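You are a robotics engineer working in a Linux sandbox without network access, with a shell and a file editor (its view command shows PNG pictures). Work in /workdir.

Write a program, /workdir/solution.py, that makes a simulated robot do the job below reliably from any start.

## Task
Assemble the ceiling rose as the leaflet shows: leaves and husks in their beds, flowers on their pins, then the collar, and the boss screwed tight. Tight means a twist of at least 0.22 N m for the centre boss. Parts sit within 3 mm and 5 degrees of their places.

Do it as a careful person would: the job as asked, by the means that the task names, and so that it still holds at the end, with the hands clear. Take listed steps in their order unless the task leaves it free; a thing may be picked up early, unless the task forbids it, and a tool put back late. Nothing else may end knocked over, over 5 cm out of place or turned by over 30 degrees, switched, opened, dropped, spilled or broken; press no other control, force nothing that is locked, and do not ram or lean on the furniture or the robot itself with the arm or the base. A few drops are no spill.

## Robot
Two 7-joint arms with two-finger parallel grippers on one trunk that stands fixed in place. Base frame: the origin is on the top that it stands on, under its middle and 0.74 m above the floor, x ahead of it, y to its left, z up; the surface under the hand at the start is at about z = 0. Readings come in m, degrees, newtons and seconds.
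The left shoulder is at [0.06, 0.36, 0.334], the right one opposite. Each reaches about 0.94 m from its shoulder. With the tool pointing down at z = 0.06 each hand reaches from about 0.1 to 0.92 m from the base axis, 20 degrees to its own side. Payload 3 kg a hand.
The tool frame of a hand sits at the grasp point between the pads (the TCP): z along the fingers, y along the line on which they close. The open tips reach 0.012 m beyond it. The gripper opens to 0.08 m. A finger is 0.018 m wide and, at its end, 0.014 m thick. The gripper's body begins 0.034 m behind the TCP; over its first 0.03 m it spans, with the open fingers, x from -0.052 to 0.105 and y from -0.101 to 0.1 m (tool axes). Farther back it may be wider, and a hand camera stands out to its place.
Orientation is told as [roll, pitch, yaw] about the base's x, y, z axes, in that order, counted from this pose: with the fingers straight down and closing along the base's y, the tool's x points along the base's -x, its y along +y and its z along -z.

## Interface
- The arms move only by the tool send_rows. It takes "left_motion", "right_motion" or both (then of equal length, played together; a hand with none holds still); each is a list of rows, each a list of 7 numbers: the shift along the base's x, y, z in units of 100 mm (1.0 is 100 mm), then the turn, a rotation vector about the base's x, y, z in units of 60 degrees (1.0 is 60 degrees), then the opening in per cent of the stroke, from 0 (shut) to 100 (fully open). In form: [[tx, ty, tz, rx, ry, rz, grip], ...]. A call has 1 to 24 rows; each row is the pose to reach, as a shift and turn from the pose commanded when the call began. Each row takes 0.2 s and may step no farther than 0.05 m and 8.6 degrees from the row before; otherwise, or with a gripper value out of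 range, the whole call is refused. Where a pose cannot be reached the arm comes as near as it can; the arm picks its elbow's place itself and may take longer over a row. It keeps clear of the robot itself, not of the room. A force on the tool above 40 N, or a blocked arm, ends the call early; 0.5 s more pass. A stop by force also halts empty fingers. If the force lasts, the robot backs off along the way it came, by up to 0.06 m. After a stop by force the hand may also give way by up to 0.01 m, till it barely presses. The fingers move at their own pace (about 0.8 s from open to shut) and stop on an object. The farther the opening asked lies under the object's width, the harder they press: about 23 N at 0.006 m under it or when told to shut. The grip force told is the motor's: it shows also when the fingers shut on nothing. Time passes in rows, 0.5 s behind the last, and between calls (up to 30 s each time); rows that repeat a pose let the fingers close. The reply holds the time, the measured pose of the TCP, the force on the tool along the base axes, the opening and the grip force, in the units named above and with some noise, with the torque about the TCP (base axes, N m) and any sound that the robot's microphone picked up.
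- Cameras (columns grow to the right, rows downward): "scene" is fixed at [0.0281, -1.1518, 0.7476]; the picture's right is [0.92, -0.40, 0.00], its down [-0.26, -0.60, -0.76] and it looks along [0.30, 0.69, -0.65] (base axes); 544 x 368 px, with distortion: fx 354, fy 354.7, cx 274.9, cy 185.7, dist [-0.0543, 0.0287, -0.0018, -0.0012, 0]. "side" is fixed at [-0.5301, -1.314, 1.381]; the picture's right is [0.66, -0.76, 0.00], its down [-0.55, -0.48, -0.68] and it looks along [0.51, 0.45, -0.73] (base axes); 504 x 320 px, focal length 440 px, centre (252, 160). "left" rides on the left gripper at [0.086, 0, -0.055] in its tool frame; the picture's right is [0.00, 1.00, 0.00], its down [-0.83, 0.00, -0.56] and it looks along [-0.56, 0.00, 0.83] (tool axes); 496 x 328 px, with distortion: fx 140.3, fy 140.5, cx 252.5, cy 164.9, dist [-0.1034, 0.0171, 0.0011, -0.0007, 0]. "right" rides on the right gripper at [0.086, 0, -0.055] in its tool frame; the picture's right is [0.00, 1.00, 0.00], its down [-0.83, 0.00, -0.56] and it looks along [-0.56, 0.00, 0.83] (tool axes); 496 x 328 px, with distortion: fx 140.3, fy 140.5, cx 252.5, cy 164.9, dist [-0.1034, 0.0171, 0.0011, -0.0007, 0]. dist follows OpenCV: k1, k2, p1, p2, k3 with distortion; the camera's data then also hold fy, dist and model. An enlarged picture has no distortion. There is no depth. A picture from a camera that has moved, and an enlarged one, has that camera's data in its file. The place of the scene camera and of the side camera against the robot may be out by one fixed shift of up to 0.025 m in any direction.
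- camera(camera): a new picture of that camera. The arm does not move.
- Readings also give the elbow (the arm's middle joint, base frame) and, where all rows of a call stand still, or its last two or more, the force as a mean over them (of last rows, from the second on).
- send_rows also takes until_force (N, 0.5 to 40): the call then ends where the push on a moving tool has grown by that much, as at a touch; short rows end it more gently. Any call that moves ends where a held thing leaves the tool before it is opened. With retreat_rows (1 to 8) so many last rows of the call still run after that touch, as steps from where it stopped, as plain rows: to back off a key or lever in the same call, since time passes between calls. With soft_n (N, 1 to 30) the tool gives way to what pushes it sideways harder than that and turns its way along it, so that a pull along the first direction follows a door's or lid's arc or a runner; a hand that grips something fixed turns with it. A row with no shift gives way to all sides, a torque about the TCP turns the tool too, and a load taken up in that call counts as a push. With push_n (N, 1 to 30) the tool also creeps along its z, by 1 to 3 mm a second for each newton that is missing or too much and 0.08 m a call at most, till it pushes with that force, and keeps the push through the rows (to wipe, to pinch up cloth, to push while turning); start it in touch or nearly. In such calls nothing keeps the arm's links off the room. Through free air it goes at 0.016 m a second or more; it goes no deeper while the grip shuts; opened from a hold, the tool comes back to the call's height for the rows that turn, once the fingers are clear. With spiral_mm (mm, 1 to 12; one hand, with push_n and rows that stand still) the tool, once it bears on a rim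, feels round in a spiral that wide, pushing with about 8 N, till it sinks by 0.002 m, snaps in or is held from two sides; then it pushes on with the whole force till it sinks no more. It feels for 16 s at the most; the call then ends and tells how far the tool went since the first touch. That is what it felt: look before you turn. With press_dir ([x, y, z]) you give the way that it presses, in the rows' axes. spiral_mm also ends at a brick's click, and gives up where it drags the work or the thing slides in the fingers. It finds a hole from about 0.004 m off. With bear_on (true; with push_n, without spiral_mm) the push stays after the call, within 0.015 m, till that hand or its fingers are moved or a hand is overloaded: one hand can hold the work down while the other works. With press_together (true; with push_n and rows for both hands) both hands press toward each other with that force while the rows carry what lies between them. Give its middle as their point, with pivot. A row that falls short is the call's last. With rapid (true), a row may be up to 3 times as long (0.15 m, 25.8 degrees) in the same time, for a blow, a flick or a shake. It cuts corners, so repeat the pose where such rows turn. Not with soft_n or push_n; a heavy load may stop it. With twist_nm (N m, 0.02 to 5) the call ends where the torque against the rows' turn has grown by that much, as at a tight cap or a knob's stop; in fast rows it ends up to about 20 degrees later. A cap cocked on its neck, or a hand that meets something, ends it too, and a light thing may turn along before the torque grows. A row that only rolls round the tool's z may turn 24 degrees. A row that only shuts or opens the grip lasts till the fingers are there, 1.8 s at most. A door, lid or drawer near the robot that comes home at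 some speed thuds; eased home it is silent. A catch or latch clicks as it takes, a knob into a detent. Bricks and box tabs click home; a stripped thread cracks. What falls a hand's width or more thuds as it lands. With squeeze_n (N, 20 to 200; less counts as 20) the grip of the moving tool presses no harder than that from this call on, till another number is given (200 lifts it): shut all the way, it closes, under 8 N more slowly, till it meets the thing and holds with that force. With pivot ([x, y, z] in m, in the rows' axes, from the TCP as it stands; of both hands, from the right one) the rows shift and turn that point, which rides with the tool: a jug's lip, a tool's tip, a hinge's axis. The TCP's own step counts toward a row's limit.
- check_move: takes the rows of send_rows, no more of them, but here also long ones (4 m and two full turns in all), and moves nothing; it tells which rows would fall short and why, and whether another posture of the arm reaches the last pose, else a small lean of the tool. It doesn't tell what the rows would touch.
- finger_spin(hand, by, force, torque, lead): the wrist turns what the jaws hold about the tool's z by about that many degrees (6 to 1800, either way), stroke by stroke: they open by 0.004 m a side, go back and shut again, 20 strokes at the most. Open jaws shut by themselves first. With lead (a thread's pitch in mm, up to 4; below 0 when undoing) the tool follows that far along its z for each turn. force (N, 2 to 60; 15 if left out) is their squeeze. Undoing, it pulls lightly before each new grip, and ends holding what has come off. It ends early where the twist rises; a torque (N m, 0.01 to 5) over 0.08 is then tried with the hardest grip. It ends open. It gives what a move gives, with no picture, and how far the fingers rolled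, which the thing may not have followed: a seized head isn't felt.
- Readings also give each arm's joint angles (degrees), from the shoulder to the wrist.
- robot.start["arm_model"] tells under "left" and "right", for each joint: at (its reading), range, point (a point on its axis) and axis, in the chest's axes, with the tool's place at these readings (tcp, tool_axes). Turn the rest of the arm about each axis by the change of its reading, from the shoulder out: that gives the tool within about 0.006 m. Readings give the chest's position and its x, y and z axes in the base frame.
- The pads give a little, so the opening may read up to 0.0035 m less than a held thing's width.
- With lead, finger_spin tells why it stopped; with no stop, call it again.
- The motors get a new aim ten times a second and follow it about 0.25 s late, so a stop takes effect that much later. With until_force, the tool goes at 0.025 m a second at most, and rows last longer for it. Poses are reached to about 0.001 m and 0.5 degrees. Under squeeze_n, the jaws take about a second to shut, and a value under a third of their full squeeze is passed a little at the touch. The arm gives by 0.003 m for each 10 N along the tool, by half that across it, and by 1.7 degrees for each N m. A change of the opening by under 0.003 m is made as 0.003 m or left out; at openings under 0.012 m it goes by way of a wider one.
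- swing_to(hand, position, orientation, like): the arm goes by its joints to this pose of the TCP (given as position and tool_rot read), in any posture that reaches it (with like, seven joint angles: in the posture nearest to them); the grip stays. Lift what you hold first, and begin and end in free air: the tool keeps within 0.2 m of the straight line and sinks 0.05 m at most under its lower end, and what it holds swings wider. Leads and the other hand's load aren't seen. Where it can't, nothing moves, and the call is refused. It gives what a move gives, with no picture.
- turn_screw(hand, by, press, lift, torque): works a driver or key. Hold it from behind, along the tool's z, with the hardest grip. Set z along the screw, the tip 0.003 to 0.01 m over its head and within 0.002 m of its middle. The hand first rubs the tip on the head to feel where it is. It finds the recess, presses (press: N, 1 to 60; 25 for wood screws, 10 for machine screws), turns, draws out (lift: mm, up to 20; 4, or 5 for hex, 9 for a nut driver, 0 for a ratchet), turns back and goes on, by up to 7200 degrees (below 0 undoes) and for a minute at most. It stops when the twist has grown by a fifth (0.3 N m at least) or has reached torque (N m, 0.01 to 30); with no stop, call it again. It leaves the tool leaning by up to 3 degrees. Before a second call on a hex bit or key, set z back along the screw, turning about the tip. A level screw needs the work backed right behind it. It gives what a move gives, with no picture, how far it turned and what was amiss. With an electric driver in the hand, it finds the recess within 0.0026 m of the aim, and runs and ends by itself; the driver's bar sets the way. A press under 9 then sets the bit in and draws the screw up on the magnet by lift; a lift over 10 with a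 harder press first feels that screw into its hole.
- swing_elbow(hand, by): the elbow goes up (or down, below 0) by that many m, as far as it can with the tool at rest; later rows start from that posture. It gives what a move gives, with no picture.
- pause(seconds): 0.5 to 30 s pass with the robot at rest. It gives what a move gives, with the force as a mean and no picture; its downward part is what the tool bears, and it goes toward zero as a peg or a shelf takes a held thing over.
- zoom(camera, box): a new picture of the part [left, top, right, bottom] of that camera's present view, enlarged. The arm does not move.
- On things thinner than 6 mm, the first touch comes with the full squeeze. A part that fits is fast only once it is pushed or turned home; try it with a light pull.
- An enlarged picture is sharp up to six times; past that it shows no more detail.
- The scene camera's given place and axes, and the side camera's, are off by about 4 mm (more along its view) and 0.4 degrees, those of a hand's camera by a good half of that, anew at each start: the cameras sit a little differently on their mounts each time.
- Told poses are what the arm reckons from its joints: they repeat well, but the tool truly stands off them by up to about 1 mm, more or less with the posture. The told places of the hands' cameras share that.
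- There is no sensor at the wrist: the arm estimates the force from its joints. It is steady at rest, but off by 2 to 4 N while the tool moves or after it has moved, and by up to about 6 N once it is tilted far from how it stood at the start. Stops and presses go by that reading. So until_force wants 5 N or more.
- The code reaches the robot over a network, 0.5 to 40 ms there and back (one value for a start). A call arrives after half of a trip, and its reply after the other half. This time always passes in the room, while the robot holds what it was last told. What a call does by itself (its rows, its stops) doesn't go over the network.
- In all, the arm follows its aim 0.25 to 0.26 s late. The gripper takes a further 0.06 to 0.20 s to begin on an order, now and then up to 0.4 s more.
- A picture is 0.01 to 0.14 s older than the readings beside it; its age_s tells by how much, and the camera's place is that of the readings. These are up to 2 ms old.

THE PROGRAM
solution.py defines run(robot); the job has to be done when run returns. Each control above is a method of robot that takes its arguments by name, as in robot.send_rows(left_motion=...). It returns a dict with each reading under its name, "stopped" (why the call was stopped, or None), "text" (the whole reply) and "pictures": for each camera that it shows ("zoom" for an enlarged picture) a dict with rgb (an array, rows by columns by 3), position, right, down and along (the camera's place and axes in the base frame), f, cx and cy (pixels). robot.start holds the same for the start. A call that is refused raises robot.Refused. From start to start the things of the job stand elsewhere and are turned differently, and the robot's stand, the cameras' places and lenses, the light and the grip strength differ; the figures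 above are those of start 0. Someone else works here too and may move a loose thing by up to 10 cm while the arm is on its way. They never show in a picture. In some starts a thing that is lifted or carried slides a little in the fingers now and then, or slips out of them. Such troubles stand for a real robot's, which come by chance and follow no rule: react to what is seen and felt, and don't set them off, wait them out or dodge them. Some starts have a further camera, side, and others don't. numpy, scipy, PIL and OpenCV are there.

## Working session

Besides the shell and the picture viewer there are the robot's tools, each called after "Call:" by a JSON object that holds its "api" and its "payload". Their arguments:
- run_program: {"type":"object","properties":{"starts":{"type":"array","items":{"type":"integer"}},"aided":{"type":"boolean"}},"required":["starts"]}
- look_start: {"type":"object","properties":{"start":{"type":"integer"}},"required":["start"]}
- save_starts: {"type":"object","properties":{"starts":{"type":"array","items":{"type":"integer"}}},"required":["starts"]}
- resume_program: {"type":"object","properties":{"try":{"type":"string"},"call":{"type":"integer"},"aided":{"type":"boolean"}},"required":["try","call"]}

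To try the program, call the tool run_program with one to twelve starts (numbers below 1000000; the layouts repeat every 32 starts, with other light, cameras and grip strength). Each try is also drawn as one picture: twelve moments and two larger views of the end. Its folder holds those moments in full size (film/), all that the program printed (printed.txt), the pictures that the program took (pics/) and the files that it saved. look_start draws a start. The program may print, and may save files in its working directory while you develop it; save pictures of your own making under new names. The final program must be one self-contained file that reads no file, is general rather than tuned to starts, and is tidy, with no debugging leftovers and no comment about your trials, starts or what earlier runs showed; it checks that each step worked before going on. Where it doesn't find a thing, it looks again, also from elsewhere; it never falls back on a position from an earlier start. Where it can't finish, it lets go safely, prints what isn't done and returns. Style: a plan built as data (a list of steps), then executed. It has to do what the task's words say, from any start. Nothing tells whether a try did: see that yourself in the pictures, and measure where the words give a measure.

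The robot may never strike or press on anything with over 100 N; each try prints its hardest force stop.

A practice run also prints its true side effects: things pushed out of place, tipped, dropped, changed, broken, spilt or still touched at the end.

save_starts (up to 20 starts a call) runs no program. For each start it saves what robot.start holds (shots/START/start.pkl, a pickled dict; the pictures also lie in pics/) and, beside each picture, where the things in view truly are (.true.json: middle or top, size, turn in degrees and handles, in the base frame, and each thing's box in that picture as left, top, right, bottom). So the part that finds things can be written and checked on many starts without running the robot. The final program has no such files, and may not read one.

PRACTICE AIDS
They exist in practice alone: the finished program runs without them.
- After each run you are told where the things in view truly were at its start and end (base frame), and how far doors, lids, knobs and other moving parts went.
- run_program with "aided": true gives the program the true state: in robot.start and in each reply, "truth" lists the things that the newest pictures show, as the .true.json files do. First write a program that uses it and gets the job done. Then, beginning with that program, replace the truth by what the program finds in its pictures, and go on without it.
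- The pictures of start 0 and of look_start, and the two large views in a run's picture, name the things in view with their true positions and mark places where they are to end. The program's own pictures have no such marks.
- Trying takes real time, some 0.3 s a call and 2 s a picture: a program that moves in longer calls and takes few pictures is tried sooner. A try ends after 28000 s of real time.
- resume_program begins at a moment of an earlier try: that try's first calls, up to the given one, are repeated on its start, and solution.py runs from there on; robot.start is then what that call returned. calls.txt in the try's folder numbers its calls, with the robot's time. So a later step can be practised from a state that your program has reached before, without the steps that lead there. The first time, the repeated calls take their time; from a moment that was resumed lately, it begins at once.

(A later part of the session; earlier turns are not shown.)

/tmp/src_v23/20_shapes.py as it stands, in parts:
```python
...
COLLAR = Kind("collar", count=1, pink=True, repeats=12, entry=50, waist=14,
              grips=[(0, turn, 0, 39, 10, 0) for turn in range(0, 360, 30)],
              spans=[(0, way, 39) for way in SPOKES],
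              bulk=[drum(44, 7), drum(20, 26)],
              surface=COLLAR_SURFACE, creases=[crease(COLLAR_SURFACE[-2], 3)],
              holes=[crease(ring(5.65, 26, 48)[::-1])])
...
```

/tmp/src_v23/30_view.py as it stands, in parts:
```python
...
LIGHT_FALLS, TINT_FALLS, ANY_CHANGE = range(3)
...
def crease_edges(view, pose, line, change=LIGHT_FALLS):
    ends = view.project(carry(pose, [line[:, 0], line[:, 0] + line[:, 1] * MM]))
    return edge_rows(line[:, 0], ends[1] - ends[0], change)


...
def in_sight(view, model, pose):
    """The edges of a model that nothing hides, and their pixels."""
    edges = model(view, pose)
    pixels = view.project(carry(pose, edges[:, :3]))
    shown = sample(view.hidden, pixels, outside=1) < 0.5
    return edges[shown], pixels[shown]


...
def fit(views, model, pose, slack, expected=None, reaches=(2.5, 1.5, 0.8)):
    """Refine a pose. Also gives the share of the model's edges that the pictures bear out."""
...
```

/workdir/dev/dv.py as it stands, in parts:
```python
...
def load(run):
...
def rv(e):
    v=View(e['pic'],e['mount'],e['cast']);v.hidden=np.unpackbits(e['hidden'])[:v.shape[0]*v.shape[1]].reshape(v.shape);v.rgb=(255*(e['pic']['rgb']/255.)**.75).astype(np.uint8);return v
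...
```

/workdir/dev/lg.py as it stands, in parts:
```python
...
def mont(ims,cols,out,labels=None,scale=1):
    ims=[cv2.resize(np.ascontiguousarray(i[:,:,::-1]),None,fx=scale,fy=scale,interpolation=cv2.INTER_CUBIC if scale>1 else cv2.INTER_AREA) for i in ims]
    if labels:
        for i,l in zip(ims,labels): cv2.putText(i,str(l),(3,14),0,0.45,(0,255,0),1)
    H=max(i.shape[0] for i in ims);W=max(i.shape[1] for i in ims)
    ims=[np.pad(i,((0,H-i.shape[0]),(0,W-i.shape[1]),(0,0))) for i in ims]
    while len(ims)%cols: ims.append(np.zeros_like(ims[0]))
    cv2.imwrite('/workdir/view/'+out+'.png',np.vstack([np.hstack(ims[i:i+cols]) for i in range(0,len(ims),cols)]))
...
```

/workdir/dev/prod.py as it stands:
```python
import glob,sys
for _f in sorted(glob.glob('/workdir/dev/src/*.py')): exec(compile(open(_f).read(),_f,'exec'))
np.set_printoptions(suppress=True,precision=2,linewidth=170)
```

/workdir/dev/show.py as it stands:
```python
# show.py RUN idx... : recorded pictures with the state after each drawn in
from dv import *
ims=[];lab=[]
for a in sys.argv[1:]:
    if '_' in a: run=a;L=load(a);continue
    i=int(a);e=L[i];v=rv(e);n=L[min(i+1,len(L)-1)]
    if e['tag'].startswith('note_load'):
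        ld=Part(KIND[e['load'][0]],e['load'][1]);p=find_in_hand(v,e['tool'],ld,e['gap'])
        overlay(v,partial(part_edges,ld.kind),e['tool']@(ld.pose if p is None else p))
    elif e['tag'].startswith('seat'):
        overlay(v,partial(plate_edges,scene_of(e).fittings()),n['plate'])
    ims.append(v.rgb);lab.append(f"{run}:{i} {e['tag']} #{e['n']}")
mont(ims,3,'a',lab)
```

Call:
{"api": "run_program", "payload": {"starts": [24,117,119,99,134,124,125,111,127,114,104,112], "aided": true}}

```text
start 24: the program ran to its end; ended at 1245 s after 677 calls; force stops 0; side effects: none; picture: runs/027_start24/film.png
truly, at the start (base frame, m): rose backplate middle [0.334, 0.101, 0.041], turned -91.0 degrees; long plaster leaf middle [0.322, 0.314, 0.01], turned 1.0 degrees; small plaster husk middle [0.262, -0.187, 0.011], turned -148.0 degrees; plaster flower middle [0.33, -0.133, 0.008], turned -56.0 degrees; long plaster leaf middle [0.328, 0.379, 0.01], turned -7.0 degrees; small plaster husk middle [0.183, -0.121, 0.011], turned 80.0 degrees; plaster flower middle [0.512, -0.339, 0.008], turned -161.0 degrees; long plaster leaf middle [0.259, 0.441, 0.01], turned 0.0 degrees; small plaster husk middle [0.064, -0.177, 0.011], turned -157.0 degrees; plaster flower middle [0.172, -0.361, 0.008], turned -95.0 degrees; long plaster leaf middle [0.445, 0.3, 0.01], turned 0.0 degrees; small plaster husk middle [0.453, -0.164, 0.011], turned 44.0 degrees; plaster flower middle [0.121, -0.029, 0.008], turned -98.0 degrees; long plaster leaf middle [0.35, 0.537, 0.01], turned 142.0 degrees; small plaster husk middle [0.437, -0.324, 0.011], turned 4.0 degrees; plaster flower middle [0.232, -0.109, 0.008], turned 0.0 degrees
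truly, at the end (base frame, m): rose backplate middle [0.334, 0.101, 0.041], turned -91.0 degrees; long plaster leaf middle [0.336, 0.183, 0.032], turned 88.0 degrees; small plaster husk middle [0.255, 0.102, 0.033], turned 178.0 degrees; plaster flower middle [0.27, -0.005, 0.03], turned -151.0 degrees; long plaster leaf middle [0.264, 0.144, 0.032], turned 149.0 degrees; small plaster husk middle [0.296, 0.17, 0.033], turned 119.0 degrees; plaster flower middle [0.393, -0.006, 0.03], turned -91.0 degrees; long plaster leaf middle [0.262, 0.062, 0.032], turned -152.0 degrees; small plaster husk middle [0.413, 0.099, 0.033], turned -1.0 degrees; plaster flower middle [0.457, 0.097, 0.03], turned 88.0 degrees; long plaster leaf middle [0.407, 0.141, 0.032], turned 28.0 degrees; small plaster husk middle [0.375, 0.168, 0.033], turned 59.0 degrees; plaster flower middle [0.211, 0.104, 0.03], turned -31.0 degrees; long plaster leaf middle [0.404, 0.058, 0.032], turned -31.0 degrees; small plaster husk middle [0.372, 0.032, 0.033], turned -61.0 degrees; plaster flower middle [0.275, 0.209, 0.03], turned -31.0 degrees
fit flower 3: a flower has escaped the fingers
The rose is assembled.

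start 117: the program ran to its end; ended at 1160 s after 640 calls; force stops 0; side effects: none; picture: runs/027_start117/film.png
truly, at the start (base frame, m): rose backplate middle [0.314, 0.078, 0.041], turned -92.0 degrees; long plaster leaf middle [0.3, 0.276, 0.01], turned 0.0 degrees; small plaster husk middle [0.229, -0.133, 0.011], turned -139.0 degrees; plaster flower middle [0.299, -0.145, 0.008], turned 114.0 degrees; long plaster leaf middle [0.215, 0.342, 0.01], turned 12.0 degrees; small plaster husk middle [0.275, -0.205, 0.011], turned 142.0 degrees; plaster flower middle [0.343, -0.453, 0.008], turned 0.0 degrees; long plaster leaf middle [0.269, 0.486, 0.01], turned -2.0 degrees; small plaster husk middle [0.269, -0.364, 0.011], turned 158.0 degrees; plaster flower middle [0.163, -0.415, 0.008], turned -17.0 degrees; long plaster leaf middle [0.443, 0.298, 0.01], turned 2.0 degrees; small plaster husk middle [0.433, -0.441, 0.011], turned 115.0 degrees; plaster flower middle [0.155, -0.193, 0.008], turned 169.0 degrees; long plaster leaf middle [0.475, 0.366, 0.01], turned -3.0 degrees; small plaster husk middle [0.335, -0.302, 0.011], turned -99.0 degrees; plaster flower middle [0.432, -0.223, 0.008], turned 149.0 degrees
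truly, at the end (base frame, m): rose backplate middle [0.313, 0.077, 0.041], turned -92.0 degrees; long plaster leaf middle [0.386, 0.115, 0.032], turned 27.0 degrees; small plaster husk middle [0.355, 0.144, 0.033], turned 57.0 degrees; plaster flower middle [0.378, 0.181, 0.03], turned -152.0 degrees; long plaster leaf middle [0.24, 0.039, 0.032], turned -152.0 degrees; small plaster husk middle [0.277, 0.146, 0.033], turned 118.0 degrees; plaster flower middle [0.369, -0.032, 0.03], turned 28.0 degrees; long plaster leaf middle [0.31, -0.004, 0.032], turned -92.0 degrees; small plaster husk middle [0.272, 0.011, 0.033], turned -123.0 degrees; plaster flower middle [0.435, 0.072, 0.03], turned -33.0 degrees; long plaster leaf middle [0.316, 0.16, 0.032], turned 87.0 degrees; small plaster husk middle [0.391, 0.074, 0.033], turned -2.0 degrees; plaster flower middle [0.256, 0.186, 0.03], turned 88.0 degrees; long plaster leaf middle [0.244, 0.121, 0.032], turned 147.0 degrees; small plaster husk middle [0.234, 0.08, 0.033], turned 177.0 degrees; plaster flower middle [0.247, -0.027, 0.03], turned 148.0 degrees
The rose is assembled.

start 119: the program ran to its end; ended at 1775 s after 1004 calls; force stops 0; side effects: none; picture: runs/027_start119/film.png
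truly, at the start (base frame, m): rose backplate middle [0.355, -0.015, 0.041], turned -90.0 degrees; long plaster leaf middle [0.227, 0.437, 0.01], turned -16.0 degrees; small plaster husk middle [0.098, -0.168, 0.011], turned 112.0 degrees; plaster flower middle [0.302, -0.221, 0.008], turned -180.0 degrees; long plaster leaf middle [0.177, 0.211, 0.01], turned -85.0 degrees; small plaster husk middle [0.161, -0.155, 0.011], turned 164.0 degrees; plaster flower middle [0.568, -0.297, 0.008], turned -171.0 degrees; long plaster leaf middle [0.474, 0.449, 0.01], turned 28.0 degrees; small plaster husk middle [0.483, -0.259, 0.011], turned 48.0 degrees; plaster flower middle [0.136, -0.458, 0.008], turned 139.0 degrees; long plaster leaf middle [0.27, 0.294, 0.01], turned 70.0 degrees; small plaster husk middle [0.279, -0.478, 0.011], turned -45.0 degrees; plaster flower middle [0.378, -0.26, 0.008], turned 57.0 degrees; long plaster leaf middle [0.423, 0.28, 0.01], turned 12.0 degrees; small plaster husk middle [0.245, -0.337, 0.011], turned 62.0 degrees; plaster flower middle [0.376, -0.358, 0.008], turned -137.0 degrees
truly, at the end (base frame, m): rose backplate middle [0.355, -0.015, 0.041], turned -90.0 degrees; long plaster leaf middle [0.284, -0.056, 0.032], turned -150.0 degrees; small plaster husk middle [0.316, 0.054, 0.033], turned 120.0 degrees; plaster flower middle [0.417, 0.092, 0.03], turned -29.0 degrees; long plaster leaf middle [0.355, 0.068, 0.032], turned 90.0 degrees; small plaster husk middle [0.394, 0.053, 0.033], turned 60.0 degrees; plaster flower middle [0.416, -0.122, 0.03], turned 150.0 degrees; long plaster leaf middle [0.355, -0.096, 0.032], turned -90.0 degrees; small plaster husk middle [0.435, -0.015, 0.033], turned 0.0 degrees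; plaster flower middle [0.293, -0.122, 0.03], turned -150.0 degrees; long plaster leaf middle [0.426, 0.027, 0.032], turned 30.0 degrees; small plaster husk middle [0.395, -0.084, 0.033], turned -59.0 degrees; plaster flower middle [0.478, -0.015, 0.03], turned -90.0 degrees; long plaster leaf middle [0.426, -0.057, 0.032], turned -30.0 degrees; small plaster husk middle [0.276, -0.015, 0.033], turned 180.0 degrees; plaster flower middle [0.294, 0.091, 0.03], turned -90.0 degrees
fit leaf 3: a leaf has slipped out of the fingers
fit flower 5: a flower does not sit in its place
fit flower 5: a flower has slipped out of the fingers
fit flower 5: a flower has escaped the fingers
fit flower 5: no flower was to be had
fit the collar: a collar does not sit in its place
The rose is assembled.

start 99: the program ran to its end; ended at 1549 s after 851 calls; force stops 0; side effects: none; picture: runs/027_start99/film.png
truly, at the start (base frame, m): rose backplate middle [0.331, 0.051, 0.041], turned -177.0 degrees; long plaster leaf middle [0.246, 0.364, 0.01], turned -150.0 degrees; small plaster husk middle [0.195, -0.239, 0.011], turned -164.0 degrees; plaster flower middle [0.365, -0.149, 0.008], turned -172.0 degrees; long plaster leaf middle [0.448, 0.551, 0.01], turned -172.0 degrees; small plaster husk middle [0.667, -0.246, 0.011], turned -146.0 degrees; plaster flower middle [0.087, -0.235, 0.008], turned -78.0 degrees; long plaster leaf middle [0.199, 0.488, 0.01], turned -35.0 degrees; small plaster husk middle [0.175, -0.168, 0.011], turned 64.0 degrees; plaster flower middle [0.296, -0.183, 0.008], turned -177.0 degrees; long plaster leaf middle [0.409, 0.282, 0.01], turned -8.0 degrees; small plaster husk middle [0.584, -0.267, 0.011], turned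 -120.0 degrees; plaster flower middle [0.572, -0.153, 0.008], turned -110.0 degrees; long plaster leaf middle [0.39, 0.374, 0.01], turned 180.0 degrees; small plaster husk middle [0.49, -0.154, 0.011], turned 107.0 degrees; plaster flower middle [0.174, -0.313, 0.008], turned 71.0 degrees
truly, at the end (base frame, m): rose backplate middle [0.331, 0.051, 0.041], turned -177.0 degrees; long plaster leaf middle [0.292, -0.022, 0.032], turned -117.0 degrees; small plaster husk middle [0.401, 0.015, 0.033], turned -27.0 degrees; plaster flower middle [0.434, 0.117, 0.03], turned -56.0 degrees; long plaster leaf middle [0.248, 0.047, 0.032], turned -177.0 degrees; small plaster husk middle [0.335, -0.027, 0.033], turned -87.0 degrees; plaster flower middle [0.44, -0.005, 0.03], turned 63.0 degrees; long plaster leaf middle [0.375, -0.019, 0.032], turned -57.0 degrees; small plaster husk middle [0.261, 0.086, 0.033], turned 153.0 degrees; plaster flower middle [0.324, 0.174, 0.03], turned -57.0 degrees; long plaster leaf middle [0.412, 0.055, 0.032], turned 3.0 degrees; small plaster husk middle [0.264, 0.008, 0.033], turned -147.0 degrees; plaster flower middle [0.227, -0.016, 0.03], turned -117.0 degrees; long plaster leaf middle [0.368, 0.124, 0.032], turned 63.0 degrees; small plaster husk middle [0.396, 0.093, 0.033], turned 33.0 degrees; plaster flower middle [0.336, -0.072, 0.03], turned 4.0 degrees
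fit leaf 3: the left arm does not reach down there
fit husk 5: a husk does not sit in its place
fit flower 2: a flower has escaped the fingers
fit flower 6: the left arm does not reach down there
fit flower 6: the right arm does not reach down there
fit flower 6: the left arm does not reach down there
fit flower 6: the right arm finds no free way
fit flower 6: the left arm does not reach down there
The rose is assembled.

start 134: the program ran to its end; ended at 1158 s after 654 calls; force stops 0; side effects: none; picture: runs/027_start134/film.png
truly, at the start (base frame, m): rose backplate middle [0.286, -0.103, 0.041], turned -175.0 degrees; long plaster leaf middle [0.305, 0.1, 0.01], turned 0.0 degrees; small plaster husk middle [0.38, -0.611, 0.011], turned -77.0 degrees; plaster flower middle [0.477, -0.407, 0.008], turned -36.0 degrees; long plaster leaf middle [0.401, 0.334, 0.01], turned -143.0 degrees; small plaster husk middle [0.299, -0.485, 0.011], turned -163.0 degrees; plaster flower middle [0.178, -0.344, 0.008], turned -10.0 degrees; long plaster leaf middle [0.184, 0.25, 0.01], turned 158.0 degrees; small plaster husk middle [0.488, -0.191, 0.011], turned -73.0 degrees; plaster flower middle [0.247, -0.394, 0.008], turned -99.0 degrees; long plaster leaf middle [0.433, 0.102, 0.01], turned -1.0 degrees; small plaster husk middle [0.555, -0.488, 0.011], turned 76.0 degrees; plaster flower middle [0.486, -0.339, 0.008], turned -145.0 degrees; long plaster leaf middle [0.401, 0.208, 0.01], turned 24.0 degrees; small plaster husk middle [0.318, -0.341, 0.011], turned -84.0 degrees; plaster flower middle [0.448, -0.646, 0.008], turned -48.0 degrees
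truly, at the end (base frame, m): rose backplate middle [0.285, -0.103, 0.041], turned -175.0 degrees; long plaster leaf middle [0.366, -0.095, 0.032], turned 5.0 degrees; small plaster husk middle [0.356, -0.136, 0.033], turned -26.0 degrees; plaster flower middle [0.185, -0.172, 0.03], turned 125.0 degrees; long plaster leaf middle [0.204, -0.109, 0.032], turned -175.0 degrees; small plaster husk middle [0.215, -0.068, 0.033], turned 154.0 degrees; plaster flower middle [0.396, -0.155, 0.03], turned -55.0 degrees; long plaster leaf middle [0.332, -0.17, 0.032], turned -56.0 degrees; small plaster husk middle [0.35, -0.058, 0.033], turned 34.0 degrees; plaster flower middle [0.275, 0.019, 0.03], turned -55.0 degrees; long plaster leaf middle [0.321, -0.029, 0.032], turned 64.0 degrees; small plaster husk middle [0.291, -0.18, 0.033], turned -85.0 degrees; plaster flower middle [0.387, -0.032, 0.03], turned 125.0 degrees; long plaster leaf middle [0.239, -0.036, 0.032], turned 125.0 degrees; small plaster husk middle [0.279, -0.025, 0.033], turned 95.0 degrees; plaster flower middle [0.296, -0.225, 0.03], turned 4.0 degrees
fit leaf 3: a leaf has slipped out of the fingers
The rose is assembled.

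start 124: the program ran to its end; ended at 1176 s after 620 calls; force stops 0; side effects: none; picture: runs/027_start124/film.png
truly, at the start (base frame, m): rose backplate middle [0.331, -0.119, 0.041], turned -89.0 degrees; long plaster leaf middle [0.415, 0.299, 0.01], turned -114.0 degrees; small plaster husk middle [0.317, -0.512, 0.011], turned -161.0 degrees; long plaster leaf middle [0.148, 0.132, 0.01], turned 100.0 degrees; small plaster husk middle [0.476, -0.389, 0.011], turned 79.0 degrees; plaster flower middle [0.373, -0.426, 0.008], turned -136.0 degrees; long plaster leaf middle [0.192, 0.278, 0.01], turned -32.0 degrees; small plaster husk middle [0.249, -0.332, 0.011], turned -103.0 degrees; plaster flower middle [0.184, -0.468, 0.008], turned -86.0 degrees; long plaster leaf middle [0.48, 0.14, 0.01], turned -9.0 degrees; small plaster husk middle [0.567, -0.448, 0.011], turned -180.0 degrees; plaster flower middle [0.375, -0.34, 0.008], turned -105.0 degrees; long plaster leaf middle [0.526, 0.329, 0.01], turned 121.0 degrees; small plaster husk middle [0.431, -0.63, 0.011], turned -44.0 degrees; plaster flower middle [0.483, -0.528, 0.008], turned -22.0 degrees; long plaster leaf middle [0.284, 0.168, 0.01], turned -173.0 degrees
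truly, at the end (base frame, m): rose backplate middle [0.331, -0.119, 0.041], turned -89.0 degrees; long plaster leaf middle [0.261, -0.161, 0.032], turned -150.0 degrees; small plaster husk middle [0.29, -0.052, 0.033], turned 120.0 degrees; plaster flower middle [0.393, -0.225, 0.03], turned 150.0 degrees; long plaster leaf middle [0.33, -0.038, 0.032], turned 91.0 degrees; small plaster husk middle [0.409, -0.118, 0.033], turned 1.0 degrees; plaster flower middle [0.391, -0.012, 0.03], turned -151.0 degrees; long plaster leaf middle [0.259, -0.079, 0.032], turned 150.0 degrees; small plaster husk middle [0.37, -0.187, 0.033], turned -59.0 degrees; plaster flower middle [0.268, -0.013, 0.03], turned 90.0 degrees; long plaster leaf middle [0.402, -0.159, 0.032], turned -29.0 degrees; small plaster husk middle [0.252, -0.121, 0.033], turned -180.0 degrees; plaster flower middle [0.454, -0.118, 0.03], turned 91.0 degrees; long plaster leaf middle [0.331, -0.202, 0.032], turned -89.0 degrees; small plaster husk middle [0.293, -0.188, 0.033], turned -120.0 degrees; plaster flower middle [0.271, -0.227, 0.03], turned -29.0 degrees
The rose is assembled.

start 125: the program ran to its end; ended at 1243 s after 654 calls; force stops 0; side effects: none; picture: runs/027_start125/film.png
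truly, at the start (base frame, m): rose backplate middle [0.289, -0.219, 0.041], turned 0.0 degrees; long plaster leaf middle [0.225, 0.007, 0.01], turned 6.0 degrees; small plaster husk middle [0.294, -0.414, 0.011], turned -4.0 degrees; plaster flower middle [0.202, -0.615, 0.008], turned 119.0 degrees; long plaster leaf middle [0.205, 0.137, 0.01], turned 101.0 degrees; small plaster husk middle [0.246, -0.512, 0.011], turned -12.0 degrees; plaster flower middle [0.208, -0.425, 0.008], turned -177.0 degrees; long plaster leaf middle [0.348, 0.215, 0.01], turned -90.0 degrees; small plaster husk middle [0.445, -0.418, 0.011], turned -172.0 degrees; plaster flower middle [0.102, -0.463, 0.008], turned 87.0 degrees; long plaster leaf middle [0.434, 0.006, 0.01], turned -3.0 degrees; small plaster husk middle [0.492, -0.286, 0.011], turned 59.0 degrees; plaster flower middle [0.469, -0.485, 0.008], turned -62.0 degrees; long plaster leaf middle [0.555, 0.076, 0.01], turned -170.0 degrees; small plaster husk middle [0.463, -0.612, 0.011], turned -67.0 degrees; plaster flower middle [0.433, -0.72, 0.008], turned -86.0 degrees
truly, at the end (base frame, m): rose backplate middle [0.289, -0.219, 0.041], turned 0.0 degrees; long plaster leaf middle [0.33, -0.148, 0.032], turned 60.0 degrees; small plaster husk middle [0.359, -0.179, 0.033], turned 30.0 degrees; plaster flower middle [0.183, -0.158, 0.03], turned 180.0 degrees; long plaster leaf middle [0.249, -0.148, 0.032], turned 120.0 degrees; small plaster husk middle [0.221, -0.179, 0.033], turned 149.0 degrees; plaster flower middle [0.397, -0.158, 0.03], turned -120.0 degrees; long plaster leaf middle [0.207, -0.218, 0.032], turned 180.0 degrees; small plaster husk middle [0.289, -0.14, 0.033], turned 90.0 degrees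; plaster flower middle [0.395, -0.281, 0.03], turned -60.0 degrees; long plaster leaf middle [0.37, -0.219, 0.032], turned 0.0 degrees; small plaster husk middle [0.221, -0.258, 0.033], turned -151.0 degrees; plaster flower middle [0.29, -0.097, 0.03], turned 0.0 degrees; long plaster leaf middle [0.329, -0.291, 0.032], turned -61.0 degrees; small plaster husk middle [0.357, -0.259, 0.033], turned -30.0 degrees; plaster flower middle [0.182, -0.28, 0.03], turned -59.0 degrees
fit flower 5: a flower is not where it was
fit flower 6: the right arm does not reach down there
fit flower 6: the right arm does not reach down there
The rose is assembled.

start 111: the program ran to its end; ended at 1089 s after 604 calls; force stops 0; side effects: none; picture: runs/027_start111/film.png
truly, at the start (base frame, m): rose backplate middle [0.295, 0.188, 0.041], turned 179.0 degrees; long plaster leaf middle [0.353, 0.476, 0.01], turned 87.0 degrees; small plaster husk middle [0.525, -0.127, 0.011], turned 57.0 degrees; plaster flower middle [0.23, -0.027, 0.008], turned -71.0 degrees; long plaster leaf middle [0.241, 0.602, 0.01], turned 6.0 degrees; small plaster husk middle [0.544, -0.037, 0.011], turned -59.0 degrees; plaster flower middle [0.416, -0.329, 0.008], turned -136.0 degrees; long plaster leaf middle [0.179, 0.46, 0.01], turned 74.0 degrees; small plaster husk middle [0.287, -0.257, 0.011], turned -16.0 degrees; long plaster leaf middle [0.446, 0.385, 0.01], turned -2.0 degrees; small plaster husk middle [0.418, -0.136, 0.011], turned 128.0 degrees; long plaster leaf middle [0.442, 0.444, 0.01], turned 1.0 degrees; small plaster husk middle [0.3, -0.321, 0.011], turned -141.0 degrees; plaster flower middle [0.351, -0.111, 0.008], turned 63.0 degrees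; long plaster leaf middle [0.551, 0.656, 0.01], turned 38.0 degrees; small plaster husk middle [0.407, -0.037, 0.011], turned -104.0 degrees
truly, at the end (base frame, m): rose backplate middle [0.295, 0.188, 0.041], turned 179.0 degrees; long plaster leaf middle [0.255, 0.261, 0.032], turned 119.0 degrees; small plaster husk middle [0.226, 0.149, 0.033], turned -151.0 degrees; plaster flower middle [0.297, 0.312, 0.03], turned -61.0 degrees; long plaster leaf middle [0.335, 0.116, 0.032], turned -61.0 degrees; small plaster husk middle [0.296, 0.267, 0.033], turned 89.0 degrees; plaster flower middle [0.401, 0.125, 0.03], turned -1.0 degrees; long plaster leaf middle [0.252, 0.118, 0.032], turned -121.0 degrees; small plaster husk middle [0.294, 0.109, 0.033], turned -91.0 degrees; plaster flower middle [0.293, 0.066, 0.03], turned -121.0 degrees; long plaster leaf middle [0.377, 0.187, 0.032], turned -1.0 degrees; small plaster husk middle [0.227, 0.229, 0.033], turned 149.0 degrees; plaster flower middle [0.189, 0.252, 0.03], turned 120.0 degrees; long plaster leaf middle [0.338, 0.259, 0.032], turned 59.0 degrees; small plaster husk middle [0.363, 0.147, 0.033], turned -32.0 degrees; plaster flower middle [0.187, 0.128, 0.03], turned 118.0 degrees
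fit flower 5: a flower is not where it was
The rose is assembled.

start 127: the program ran to its end; ended at 1179 s after 651 calls; force stops 0; side effects: none; picture: runs/027_start127/film.png
truly, at the start (base frame, m): rose backplate middle [0.334, 0.165, 0.041], turned -87.0 degrees; long plaster leaf middle [0.337, 0.39, 0.01], turned 21.0 degrees; small plaster husk middle [0.294, -0.158, 0.011], turned -70.0 degrees; plaster flower middle [0.403, -0.049, 0.008], turned -125.0 degrees; long plaster leaf middle [0.376, 0.496, 0.01], turned 10.0 degrees; small plaster husk middle [0.64, -0.072, 0.011], turned -42.0 degrees; plaster flower middle [0.267, -0.274, 0.008], turned 146.0 degrees; long plaster leaf middle [0.172, 0.501, 0.01], turned 169.0 degrees; small plaster husk middle [0.473, -0.035, 0.011], turned 97.0 degrees; plaster flower middle [0.389, -0.128, 0.008], turned 5.0 degrees; long plaster leaf middle [0.408, 0.597, 0.01], turned -89.0 degrees; small plaster husk middle [0.609, -0.137, 0.011], turned 163.0 degrees; plaster flower middle [0.346, -0.055, 0.008], turned -95.0 degrees; long plaster leaf middle [0.561, 0.456, 0.01], turned 164.0 degrees; small plaster husk middle [0.563, -0.26, 0.011], turned -151.0 degrees; plaster flower middle [0.284, -0.039, 0.008], turned -64.0 degrees
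truly, at the end (base frame, m): rose backplate middle [0.334, 0.165, 0.041], turned -87.0 degrees; long plaster leaf middle [0.408, 0.128, 0.032], turned -27.0 degrees; small plaster husk middle [0.369, 0.235, 0.033], turned 63.0 degrees; plaster flower middle [0.457, 0.171, 0.03], turned 33.0 degrees; long plaster leaf middle [0.402, 0.21, 0.032], turned 33.0 degrees; small plaster husk middle [0.377, 0.1, 0.033], turned -57.0 degrees; plaster flower middle [0.401, 0.061, 0.03], turned -26.0 degrees; long plaster leaf middle [0.338, 0.082, 0.032], turned -86.0 degrees; small plaster husk middle [0.254, 0.16, 0.033], turned -177.0 degrees; plaster flower middle [0.278, 0.054, 0.03], turned -86.0 degrees; long plaster leaf middle [0.261, 0.202, 0.032], turned 153.0 degrees; small plaster husk middle [0.291, 0.23, 0.033], turned 123.0 degrees; plaster flower middle [0.266, 0.268, 0.03], turned -87.0 degrees; long plaster leaf middle [0.33, 0.246, 0.032], turned 93.0 degrees; small plaster husk middle [0.298, 0.095, 0.033], turned -117.0 degrees; plaster flower middle [0.389, 0.274, 0.03], turned 33.0 degrees
The rose is assembled.

start 114: the program ran to its end; ended at 1423 s after 768 calls; force stops 0; side effects: none; picture: runs/027_start114/film.png
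truly, at the start (base frame, m): rose backplate middle [0.298, -0.234, 0.041], turned -1.0 degrees; long plaster leaf middle [0.311, 0.035, 0.01], turned -136.0 degrees; small plaster husk middle [0.339, -0.681, 0.011], turned -149.0 degrees; plaster flower middle [0.385, -0.474, 0.008], turned 133.0 degrees; long plaster leaf middle [0.124, 0.074, 0.01], turned -53.0 degrees; small plaster husk middle [0.488, -0.29, 0.011], turned 98.0 degrees; plaster flower middle [0.233, -0.71, 0.008], turned 104.0 degrees; long plaster leaf middle [0.229, 0.156, 0.01], turned -99.0 degrees; small plaster husk middle [0.144, -0.652, 0.011], turned 166.0 degrees; plaster flower middle [0.458, -0.62, 0.008], turned -82.0 degrees; long plaster leaf middle [0.454, -0.017, 0.01], turned 11.0 degrees; small plaster husk middle [0.517, -0.405, 0.011], turned 18.0 degrees; plaster flower middle [0.283, -0.434, 0.008], turned 123.0 degrees; long plaster leaf middle [0.431, 0.071, 0.01], turned 0.0 degrees; small plaster husk middle [0.469, -0.483, 0.011], turned -111.0 degrees; plaster flower middle [0.46, -0.553, 0.008], turned -1.0 degrees
truly, at the end (base frame, m): rose backplate middle [0.298, -0.234, 0.041], turned -1.0 degrees; long plaster leaf middle [0.341, -0.164, 0.032], turned 59.0 degrees; small plaster husk middle [0.229, -0.271, 0.033], turned -152.0 degrees; plaster flower middle [0.301, -0.11, 0.03], turned 179.0 degrees; long plaster leaf middle [0.337, -0.306, 0.032], turned -61.0 degrees; small plaster husk middle [0.366, -0.275, 0.033], turned -31.0 degrees; plaster flower middle [0.404, -0.297, 0.03], turned 179.0 degrees; long plaster leaf middle [0.256, -0.303, 0.032], turned -121.0 degrees; small plaster husk middle [0.297, -0.313, 0.033], turned -91.0 degrees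; plaster flower middle [0.295, -0.356, 0.03], turned -61.0 degrees; long plaster leaf middle [0.38, -0.235, 0.032], turned -1.0 degrees; small plaster husk middle [0.367, -0.195, 0.033], turned 29.0 degrees; plaster flower middle [0.406, -0.175, 0.03], turned -121.0 degrees; long plaster leaf middle [0.26, -0.162, 0.032], turned 119.0 degrees; small plaster husk middle [0.301, -0.154, 0.033], turned 88.0 degrees; plaster flower middle [0.193, -0.171, 0.03], turned 59.0 degrees
fit leaf 5: the left arm does not reach down there
fit flower 3: a flower has escaped the fingers
fit flower 4: a flower does not sit in its place
The rose is assembled.

start 104: the program ran to its end; ended at 1401 s after 782 calls; force stops 0; side effects: none; picture: runs/027_start104/film.png
truly, at the start (base frame, m): rose backplate middle [0.355, 0.185, 0.041], turned -90.0 degrees; long plaster leaf middle [0.183, 0.455, 0.01], turned 133.0 degrees; small plaster husk middle [0.536, -0.113, 0.011], turned -19.0 degrees; plaster flower middle [0.652, -0.095, 0.008], turned 83.0 degrees; long plaster leaf middle [0.248, 0.651, 0.01], turned -166.0 degrees; small plaster husk middle [0.353, -0.126, 0.011], turned -58.0 degrees; plaster flower middle [0.254, -0.173, 0.008], turned -34.0 degrees; long plaster leaf middle [0.229, 0.564, 0.01], turned 5.0 degrees; small plaster husk middle [0.569, -0.193, 0.011], turned 134.0 degrees; plaster flower middle [0.404, -0.045, 0.008], turned 153.0 degrees; long plaster leaf middle [0.386, 0.495, 0.01], turned -68.0 degrees; small plaster husk middle [0.141, 0.017, 0.011], turned -155.0 degrees; plaster flower middle [0.468, -0.01, 0.008], turned -40.0 degrees; long plaster leaf middle [0.558, 0.617, 0.01], turned -46.0 degrees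; small plaster husk middle [0.479, -0.126, 0.011], turned 4.0 degrees; plaster flower middle [0.326, -0.067, 0.008], turned -73.0 degrees
truly, at the end (base frame, m): rose backplate middle [0.355, 0.185, 0.041], turned -90.0 degrees; long plaster leaf middle [0.356, 0.102, 0.032], turned -90.0 degrees; small plaster husk middle [0.315, 0.253, 0.033], turned 120.0 degrees; plaster flower middle [0.416, 0.078, 0.03], turned 150.0 degrees; long plaster leaf middle [0.285, 0.226, 0.032], turned 150.0 degrees; small plaster husk middle [0.394, 0.253, 0.033], turned 60.0 degrees; plaster flower middle [0.293, 0.078, 0.03], turned 90.0 degrees; long plaster leaf middle [0.355, 0.267, 0.032], turned 90.0 degrees; small plaster husk middle [0.316, 0.117, 0.033], turned -120.0 degrees; plaster flower middle [0.417, 0.291, 0.03], turned -90.0 degrees; long plaster leaf middle [0.426, 0.143, 0.032], turned -30.0 degrees; small plaster husk middle [0.395, 0.117, 0.033], turned -61.0 degrees; plaster flower middle [0.478, 0.184, 0.03], turned 150.0 degrees; long plaster leaf middle [0.283, 0.144, 0.032], turned -150.0 degrees; small plaster husk middle [0.433, 0.185, 0.033], turned 0.0 degrees; plaster flower middle [0.232, 0.185, 0.03], turned -90.0 degrees
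fit leaf 2: a leaf has slipped out of the fingers
fit leaf 6: a leaf has escaped the fingers
fit flower 6: the left arm finds no free way
fit flower 6: a flower does not sit in its place
The rose is assembled.

start 112: the program ran to its end; ended at 1242 s after 681 calls; force stops 0; side effects: none; picture: runs/027_start112/film.png
truly, at the start (base frame, m): rose backplate middle [0.322, -0.225, 0.041], turned -89.0 degrees; long plaster leaf middle [0.332, 0.256, 0.01], turned 20.0 degrees; small plaster husk middle [0.443, -0.453, 0.011], turned -180.0 degrees; plaster flower middle [0.299, -0.442, 0.008], turned 60.0 degrees; long plaster leaf middle [0.162, 0.011, 0.01], turned 4.0 degrees; small plaster husk middle [0.154, -0.543, 0.011], turned -97.0 degrees; plaster flower middle [0.369, -0.465, 0.008], turned 28.0 degrees; long plaster leaf middle [0.174, 0.079, 0.01], turned 13.0 degrees; small plaster husk middle [0.515, -0.705, 0.011], turned 92.0 degrees; plaster flower middle [0.55, -0.588, 0.008], turned 78.0 degrees; long plaster leaf middle [0.302, 0.078, 0.01], turned 57.0 degrees; small plaster husk middle [0.458, -0.561, 0.011], turned 63.0 degrees; plaster flower middle [0.293, -0.722, 0.008], turned 179.0 degrees; long plaster leaf middle [0.441, 0.01, 0.01], turned 137.0 degrees; small plaster husk middle [0.655, -0.479, 0.011], turned -173.0 degrees; plaster flower middle [0.059, -0.527, 0.008], turned -36.0 degrees
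truly, at the end (base frame, m): rose backplate middle [0.322, -0.225, 0.041], turned -89.0 degrees; long plaster leaf middle [0.323, -0.308, 0.032], turned -88.0 degrees; small plaster husk middle [0.4, -0.223, 0.033], turned 1.0 degrees; plaster flower middle [0.38, -0.117, 0.03], turned 151.0 degrees; long plaster leaf middle [0.319, -0.144, 0.032], turned 91.0 degrees; small plaster husk middle [0.281, -0.157, 0.033], turned 121.0 degrees; plaster flower middle [0.445, -0.221, 0.03], turned 31.0 degrees; long plaster leaf middle [0.25, -0.187, 0.032], turned 151.0 degrees; small plaster husk middle [0.244, -0.227, 0.033], turned -179.0 degrees; plaster flower middle [0.263, -0.332, 0.03], turned 151.0 degrees; long plaster leaf middle [0.391, -0.183, 0.032], turned 31.0 degrees; small plaster husk middle [0.361, -0.155, 0.033], turned 61.0 degrees; plaster flower middle [0.386, -0.329, 0.03], turned -88.0 degrees; long plaster leaf middle [0.394, -0.264, 0.032], turned -29.0 degrees; small plaster husk middle [0.363, -0.292, 0.033], turned -58.0 degrees; plaster flower middle [0.258, -0.119, 0.03], turned 152.0 degrees
fit the collar: a collar does not sit in its place
The rose is assembled.
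```

```bash
cd /workdir/runs; for s in 112 119; do echo "--- $s"; grep -v REFUSED 027_start$s/trace.txt | awk '/== collar/{f=1} /== boss/{f=0} f' | cut -c1-170; done
```

```text
--- 112
844s #543 == collar right [ 379.2 -585.2] -> [ 321.8 -225.9   41.5] pitch 10   cost 5.2
850s #546  part p120 [-0.6  0.3 -0. ]
860s #551  lower True [0.  0.6 0. ] F [ 0.  -1.5  0.6]
861s #552  shut 38.1 23.6
867s #556  plate p121 [-0.4  1.1 -0.   0.1]
867s #557  load p122 True [-0.5  0.3  0.7  0.1  0.5  0. ] gap 38.1
871s #561 send_rows stopped in row 22 (right hand): the force on the tool changed by as much as was asked; the comm []
876s #561  lower False [0.5 0.6 0.6] F [ 0.4  0.5 -0.1]
876s #562  load p123 True [ 0.5 -0.3  0.2  0.   0.8 -0.4] gap 38.1
881s #566  plate p124 [ 1.9  2.6 -0.  -0. ]
881s #566  SEATED collar p124 [-1.5 -2.2  0.   0.  -0.   0.6] WRONG
900s #579  STRAY p127 3 collar [ 325.  -223.4   55.5] -> [ 322.5 -224.4   57.3] tilt 0 merit 0.67
900s #579  SEATED collar p127 [ 0.4  2.7  1.8 -0.  -0.1  0.6] WRONG
900s #579 PRINT fit the collar: a collar does not sit in its place
900s #579  SEATED collar p127 [ 0.4  2.7  1.8 -0.  -0.1  0.6] WRONG
900s #579 == collar left [ 322.4 -224.4] -> [400.   16.6   0. ] pitch 0 ASKEW 0 w39 ROUGH cost 3.8
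930s #587  lower True [ 0.  -0.6  0.2] F [1.  0.8 1.2]
932s #588  shut 39.800000000000004 23.1
934s #590  load p128 True [ 0.5  0.5  1.4 -0.2  0.1  0.7] gap 39.800000000000004
934s #590  aside [399.5  15.7  22.2] tool tilt 0 part tilt 0 cost 1.2
947s #596  lower True [-0.2  0.4 -0.1] F [ 0.1 -0.5 -0.8]
952s #599 == collar left [399.8  17.1] -> [ 325.  -223.4   41.5] pitch 0   cost 3.5
957s #602  part p129 [-0.1  0.5  0.1]
967s #607  lower True [ 0.3 -0.8 -0.2] F [ 1.1 -2.2 -1. ]
968s #608  shut 38.4 22.8
976s #612  plate p130 [-1.7 -2.8  0.   0. ]
976s #613  load p131 True [ 0.8  0.2 -0.  -0.1  0.4 -0.3] gap 38.4
985s #617  lower True [0.1 0.4 1.3] F [0.6 3.  5.2]
985s #618  load p132 True [ 0.1 -0.2  0.   0.1  0.5  0.2] gap 38.4
990s #622  plate p133 [-0.   0.1  0.  -0. ]
990s #622  SEATED collar p133 [-0.7 -0.4  0.  -0.  -0.  -0.6] 
--- 119
1371s #863 == collar right [ 465.1 -460.9] -> [353.8 -16.7  41.5] pitch 0   cost 3.8
1378s #867  part p194 [-1.7 -2.1  0.4]
1387s #872  lower True [0.1 0.2 0.8] F [ 0.1 -0.5  1.2]
1389s #873  shut 38.1 32.8
1396s #877  plate p195 [-0.3  1.8 -0.   0.1]
1396s #878  load p196 True [ 0.8 -0.1  0.8  0.   0.8 -6.2] gap 38.1
1400s #882 send_rows stopped in row 22 (right hand): the force on the tool changed by as much as was asked; the comm []
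1405s #882  lower False [-0.   0.2  0.5] F [-1.4 -0.7  0.6]
1405s #883  load p197 True [-0.6 -0.1  0.3  0.1  0.7  9.1] gap 37.699999999999996
1411s #888  plate p198 [-0.2  0.3 -0.   0. ]
1411s #888  SEATED collar p198 [-0.7  0.5  0.  -0.   0.  -4. ] WRONG
1422s #897  STRAY p201 3 collar [354.5 -14.6  55.5] -> [354.3 -15.1  57.7] tilt 1 merit 0.58
1422s #897  SEATED collar p201 [-0.4  0.7  2.2  0.8  0.1 -4.1] WRONG
1422s #897 PRINT fit the collar: a collar does not sit in its place
1422s #897  SEATED collar p201 [-0.4  0.7  2.2  0.8  0.1 -4.1] WRONG
1422s #897 == collar right [354.1 -15.3] -> [400.  265.4   0. ] pitch 0 ASKEW 1 w39 ROUGH cost 4.1
1448s #904  lower True [0.4 0.  0. ] F [-1.1 -0.3  1.7]
1450s #905  shut 38.1 33.1
1452s #907  load p202 True [  1.    0.1   1.6  -0.1   1.  -13.4] gap 38.1
1452s #907  aside [399.7 266.5  22.3] tool tilt 2 part tilt 0 cost 1.2
1465s #913  lower True [-0.4  0.5 -0.2] F [0.4 0.8 1.9]
1469s #916 == collar left [399.6 265.9] -> [354.5 -14.6  41.5] pitch 0   cost 4.4
1478s #920  part p203 [ -0.3  -1.1 -11.9]
1487s #925  lower True [ 0.4 -0.3  0.4] F [0.7 0.9 0.5]
1488s #926  shut 39.6 33.4
1496s #930  plate p204 [ 1.2 -1.2  0.  -0.1]
1496s #931  load p205 True [-0.9 -0.3  0.4 -0.   0.4 -0.1] gap 39.6
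1500s #935 send_rows stopped in row 21 (left hand): the force on the tool changed by as much as was asked; the comma []
1505s #935  lower False [0.1 0.3 0.9] F [-0.3  1.   1.9]
1505s #936  load p206 True [ 0.2  0.1  0.2 -0.   0.5 -0.1] gap 39.6
1510s #940  plate p207 [ 0.3  0.1  0.  -0. ]
1510s #940  SEATED collar p207 [ 0.2  0.2  0.  -0.  -0.   0.1] 
```

```bash
cd /workdir/runs; for s in 24 99 114 104; do echo "--- $s"; grep -v REFUSED 027_start$s/trace.txt | grep -B5 -A3 "escaped" | cut -c1-150; done
```

```text
--- 24
689s #446  SEATED flower p95 [ 0.1  0.4 -0.  -0.  -0.  -1. ] 
689s #446 == flower left [120.  -29.3] -> [211.  104.3  21.5] pitch -20   cost 13.8
701s #450  part p96 [ 1.4 -0.4 -0.1]
709s #455  lower True [ 0.3  0.2 -0.3] F [-0.5  0.7 -0.9]
710s #456  shut 0.0 14.8
714s #458 PRINT fit flower 3: a flower has escaped the fingers
734s #473  STRAY p100 3 flower [203.6 -49.6  20. ] -> [205.4 -49.8   8. ] tilt 0 merit 0.66
734s #473 == flower right [202.6 -50.1] -> [211.  104.3  21.5] pitch 0   cost 6.2
746s #476  part p101 [-1.6 -2.4  0.7]
--- 99
797s #508  SEATED flower p102 [ 0.1 -0.6  0.  -0.  -0.   0.3] 
797s #508 == flower left [ 297.2 -183.8] -> [324.3 172.1  21.5] pitch 0   cost 6.1
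802s #511  part p103 [0.2 0.3 0.6]
810s #516  lower True [ 0.1  0.3 -0.1] F [-0.1 -0.5  0.7]
812s #517  shut 0.0 24.5
816s #519 PRINT fit flower 2: a flower has escaped the fingers
840s #536  STRAY p107 3 flower [ 244.7 -112.9   20. ] -> [ 245.5 -112.3   17. ] tilt 84 merit 0.12
840s #536 == flower left [ 244.  -111.6] -> [324.3 172.1  21.5] pitch 0   cost 6.6
856s #540  part p108 [ 1.5 -1.6 -0.5]
--- 114
746s #486  SEATED flower p98 [ 0.1  0.8  0.  -0.  -0.   0. ] 
746s #486 == flower right [ 459.6 -551.8] -> [ 193.4 -169.9   21.5] pitch 30   cost 8.2
754s #489  part p99 [-0.1  0.7 -0.4]
762s #494  lower True [-0.  -0.1 -0.9] F [ 1.3 -0.5  1.4]
763s #495  shut 0.0 23.0
768s #497 PRINT fit flower 3: a flower has escaped the fingers
781s #510  STRAY p103 3 flower [ 495.2 -463.6   20. ] -> [ 498.4 -462.8    8. ] tilt 0 merit 0.71
781s #510 == flower right [ 497.6 -462.7] -> [ 193.4 -169.9   21.5] pitch 30   cost 8.3
796s #513  part p104 [-0.3 -0.3  1.5]
--- 104
378s #234  SEATED leaf p53 [-0.5  0.  -0.   0.  -0.  -0.2] 
378s #234 == leaf left [183.8 455.3] -> [200. -55.   0.] pitch 52  ROUGH cost 14.2
385s #237  part p54 [0.3 0.5 0.2]
393s #242  lower True [0.  0.1 0.3] F [ 0.1  1.1 -0.8]
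394s #243  shut 25.7 39.4
398s #245 PRINT fit leaf 6: a leaf has escaped the fingers
411s #257  STRAY p58 3 leaf [153.6 457.1  20. ] -> [150.2 459.1   9.5] tilt 0 merit 0.76
411s #257 == leaf left [150.1 458.3] -> [200. -55.   0.] pitch 52  ROUGH cost 15.5
429s #260  part p59 [ 0.9 -0.7 -0.1]
```

```bash
cd /workdir/dev; export OMP_NUM_THREADS=1; python show.py 027_start112 121 124 130 027_start119 196 197 198; grep mount ../runs/027_start112/trace.txt; cat t33.py
```

```text
63s #35 mount left [0.68, 1.65, 4.98, -0.11, -0.04, -0.02] [ 322.5 -224.6] -28.57
106s #54 mount right [-1.31, -0.76, -0.02, 0.04, -0.05, -0.0] [ 322.1 -225.1] -28.54
from dv import *
def share(v,plate,fit_):
    model=partial(plate_edges,fit_);pose=search(v,model,[plate],(3,3,0),1.5);pose,s=fit([v],model,pose,(3,3,0,0,0,.15),plate,reaches=(1.5,1,.8));return model,pose,s,len(in_sight(v,model,pose)[0])
if __name__=='__main__':
  ims=[];lab=[]
  for run in sorted(glob.glob('/workdir/runs/022_*')):
    run=run.split('/')[-1];L=load(run);out=[]
    for i,e in enumerate(L):
        if e['tag'].startswith('screw_boss'):
            v=rv(e);sc=scene_of(e);m,p,s,n=share(v,sc.plate,sc.fittings());h=boss_height(v,p);out+=[f'{i}:{s:.2f}/{n} h{h and round(h,1)}']
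            if run.endswith('32') and len(ims)<3: ims.append(overlay(v,m,p));lab.append(out[-1])
    print(run,*out)
  L=load('022_start58')
  for i in (146,147,148): ims.append(rv(L[i]).rgb);lab.append(str(i))
  mont(ims,3,'a',lab)
```

View /workdir/view/a.png

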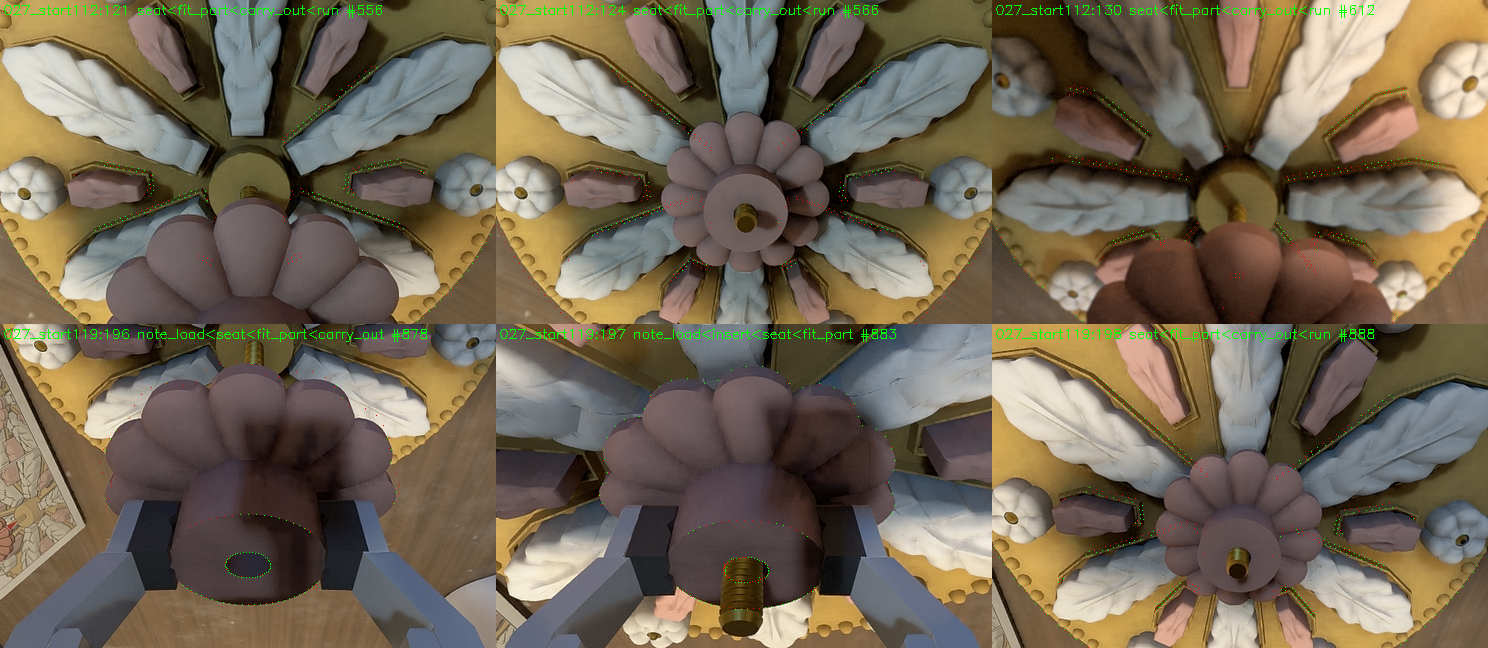

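```bash
cd /workdir/dev; export OMP_NUM_THREADS=1; cat > t39.py <<'EOF'
from dv import *
import os
if not os.path.exists('/tmp/collar.pkl'):
    E=[]
    for f in sorted(glob.glob('/workdir/runs/02[257]_*/log.pkl')):
        run=f.split('/')[-2];L=load(run)
        E+=[dict(e,run=run,i=i,nxt=L[min(i+1,len(L)-1)]['plate']) for i,e in enumerate(L) if len(e['filled'])>=18 and e['tag'].startswith(('note_load','seat','note_boss'))]
    pickle.dump(E,open('/tmp/collar.pkl','wb'))
E=pickle.load(open('/tmp/collar.pkl','rb'))
if __name__=='__main__':
    ims=[]
    for e in E:
        if (e['run'],e['i']) in (('027_start119',196),('027_start119',197),('027_start119',202),('027_start112',122)):
            v=rv(e);P=e['tool']@e['load'][1]
            P,s=fit([v],lambda v,p:np.concatenate([crease_edges(v,p,COLLAR.creases[0],ANY_CHANGE),crease_edges(v,p,COLLAR.holes[0])]),P,(3,3,1,.5,1,0))
            im=cv2.resize(v.rgb,None,fx=1.5,fy=1.5);px=in_sight(v,partial(part_edges,COLLAR),P)[1]*1.5+.25
            for p in px: cv2.circle(im,tuple(np.int32(p.round()).tolist()),1,(0,255,0),-1)
            ims.append(im)
    mont(ims,2,'a')
EOF
python t39.py; grep mount ../runs/027_start119/trace.txt
```

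```text
66s #33 mount left [-0.21, -1.07, 1.89, -0.23, 0.05, -0.09] [355.1 -16. ] -29.95
105s #54 mount right [3.2, 0.18, 3.88, -0.35, -0.05, 0.11] [355.1 -15.9] -29.93
```

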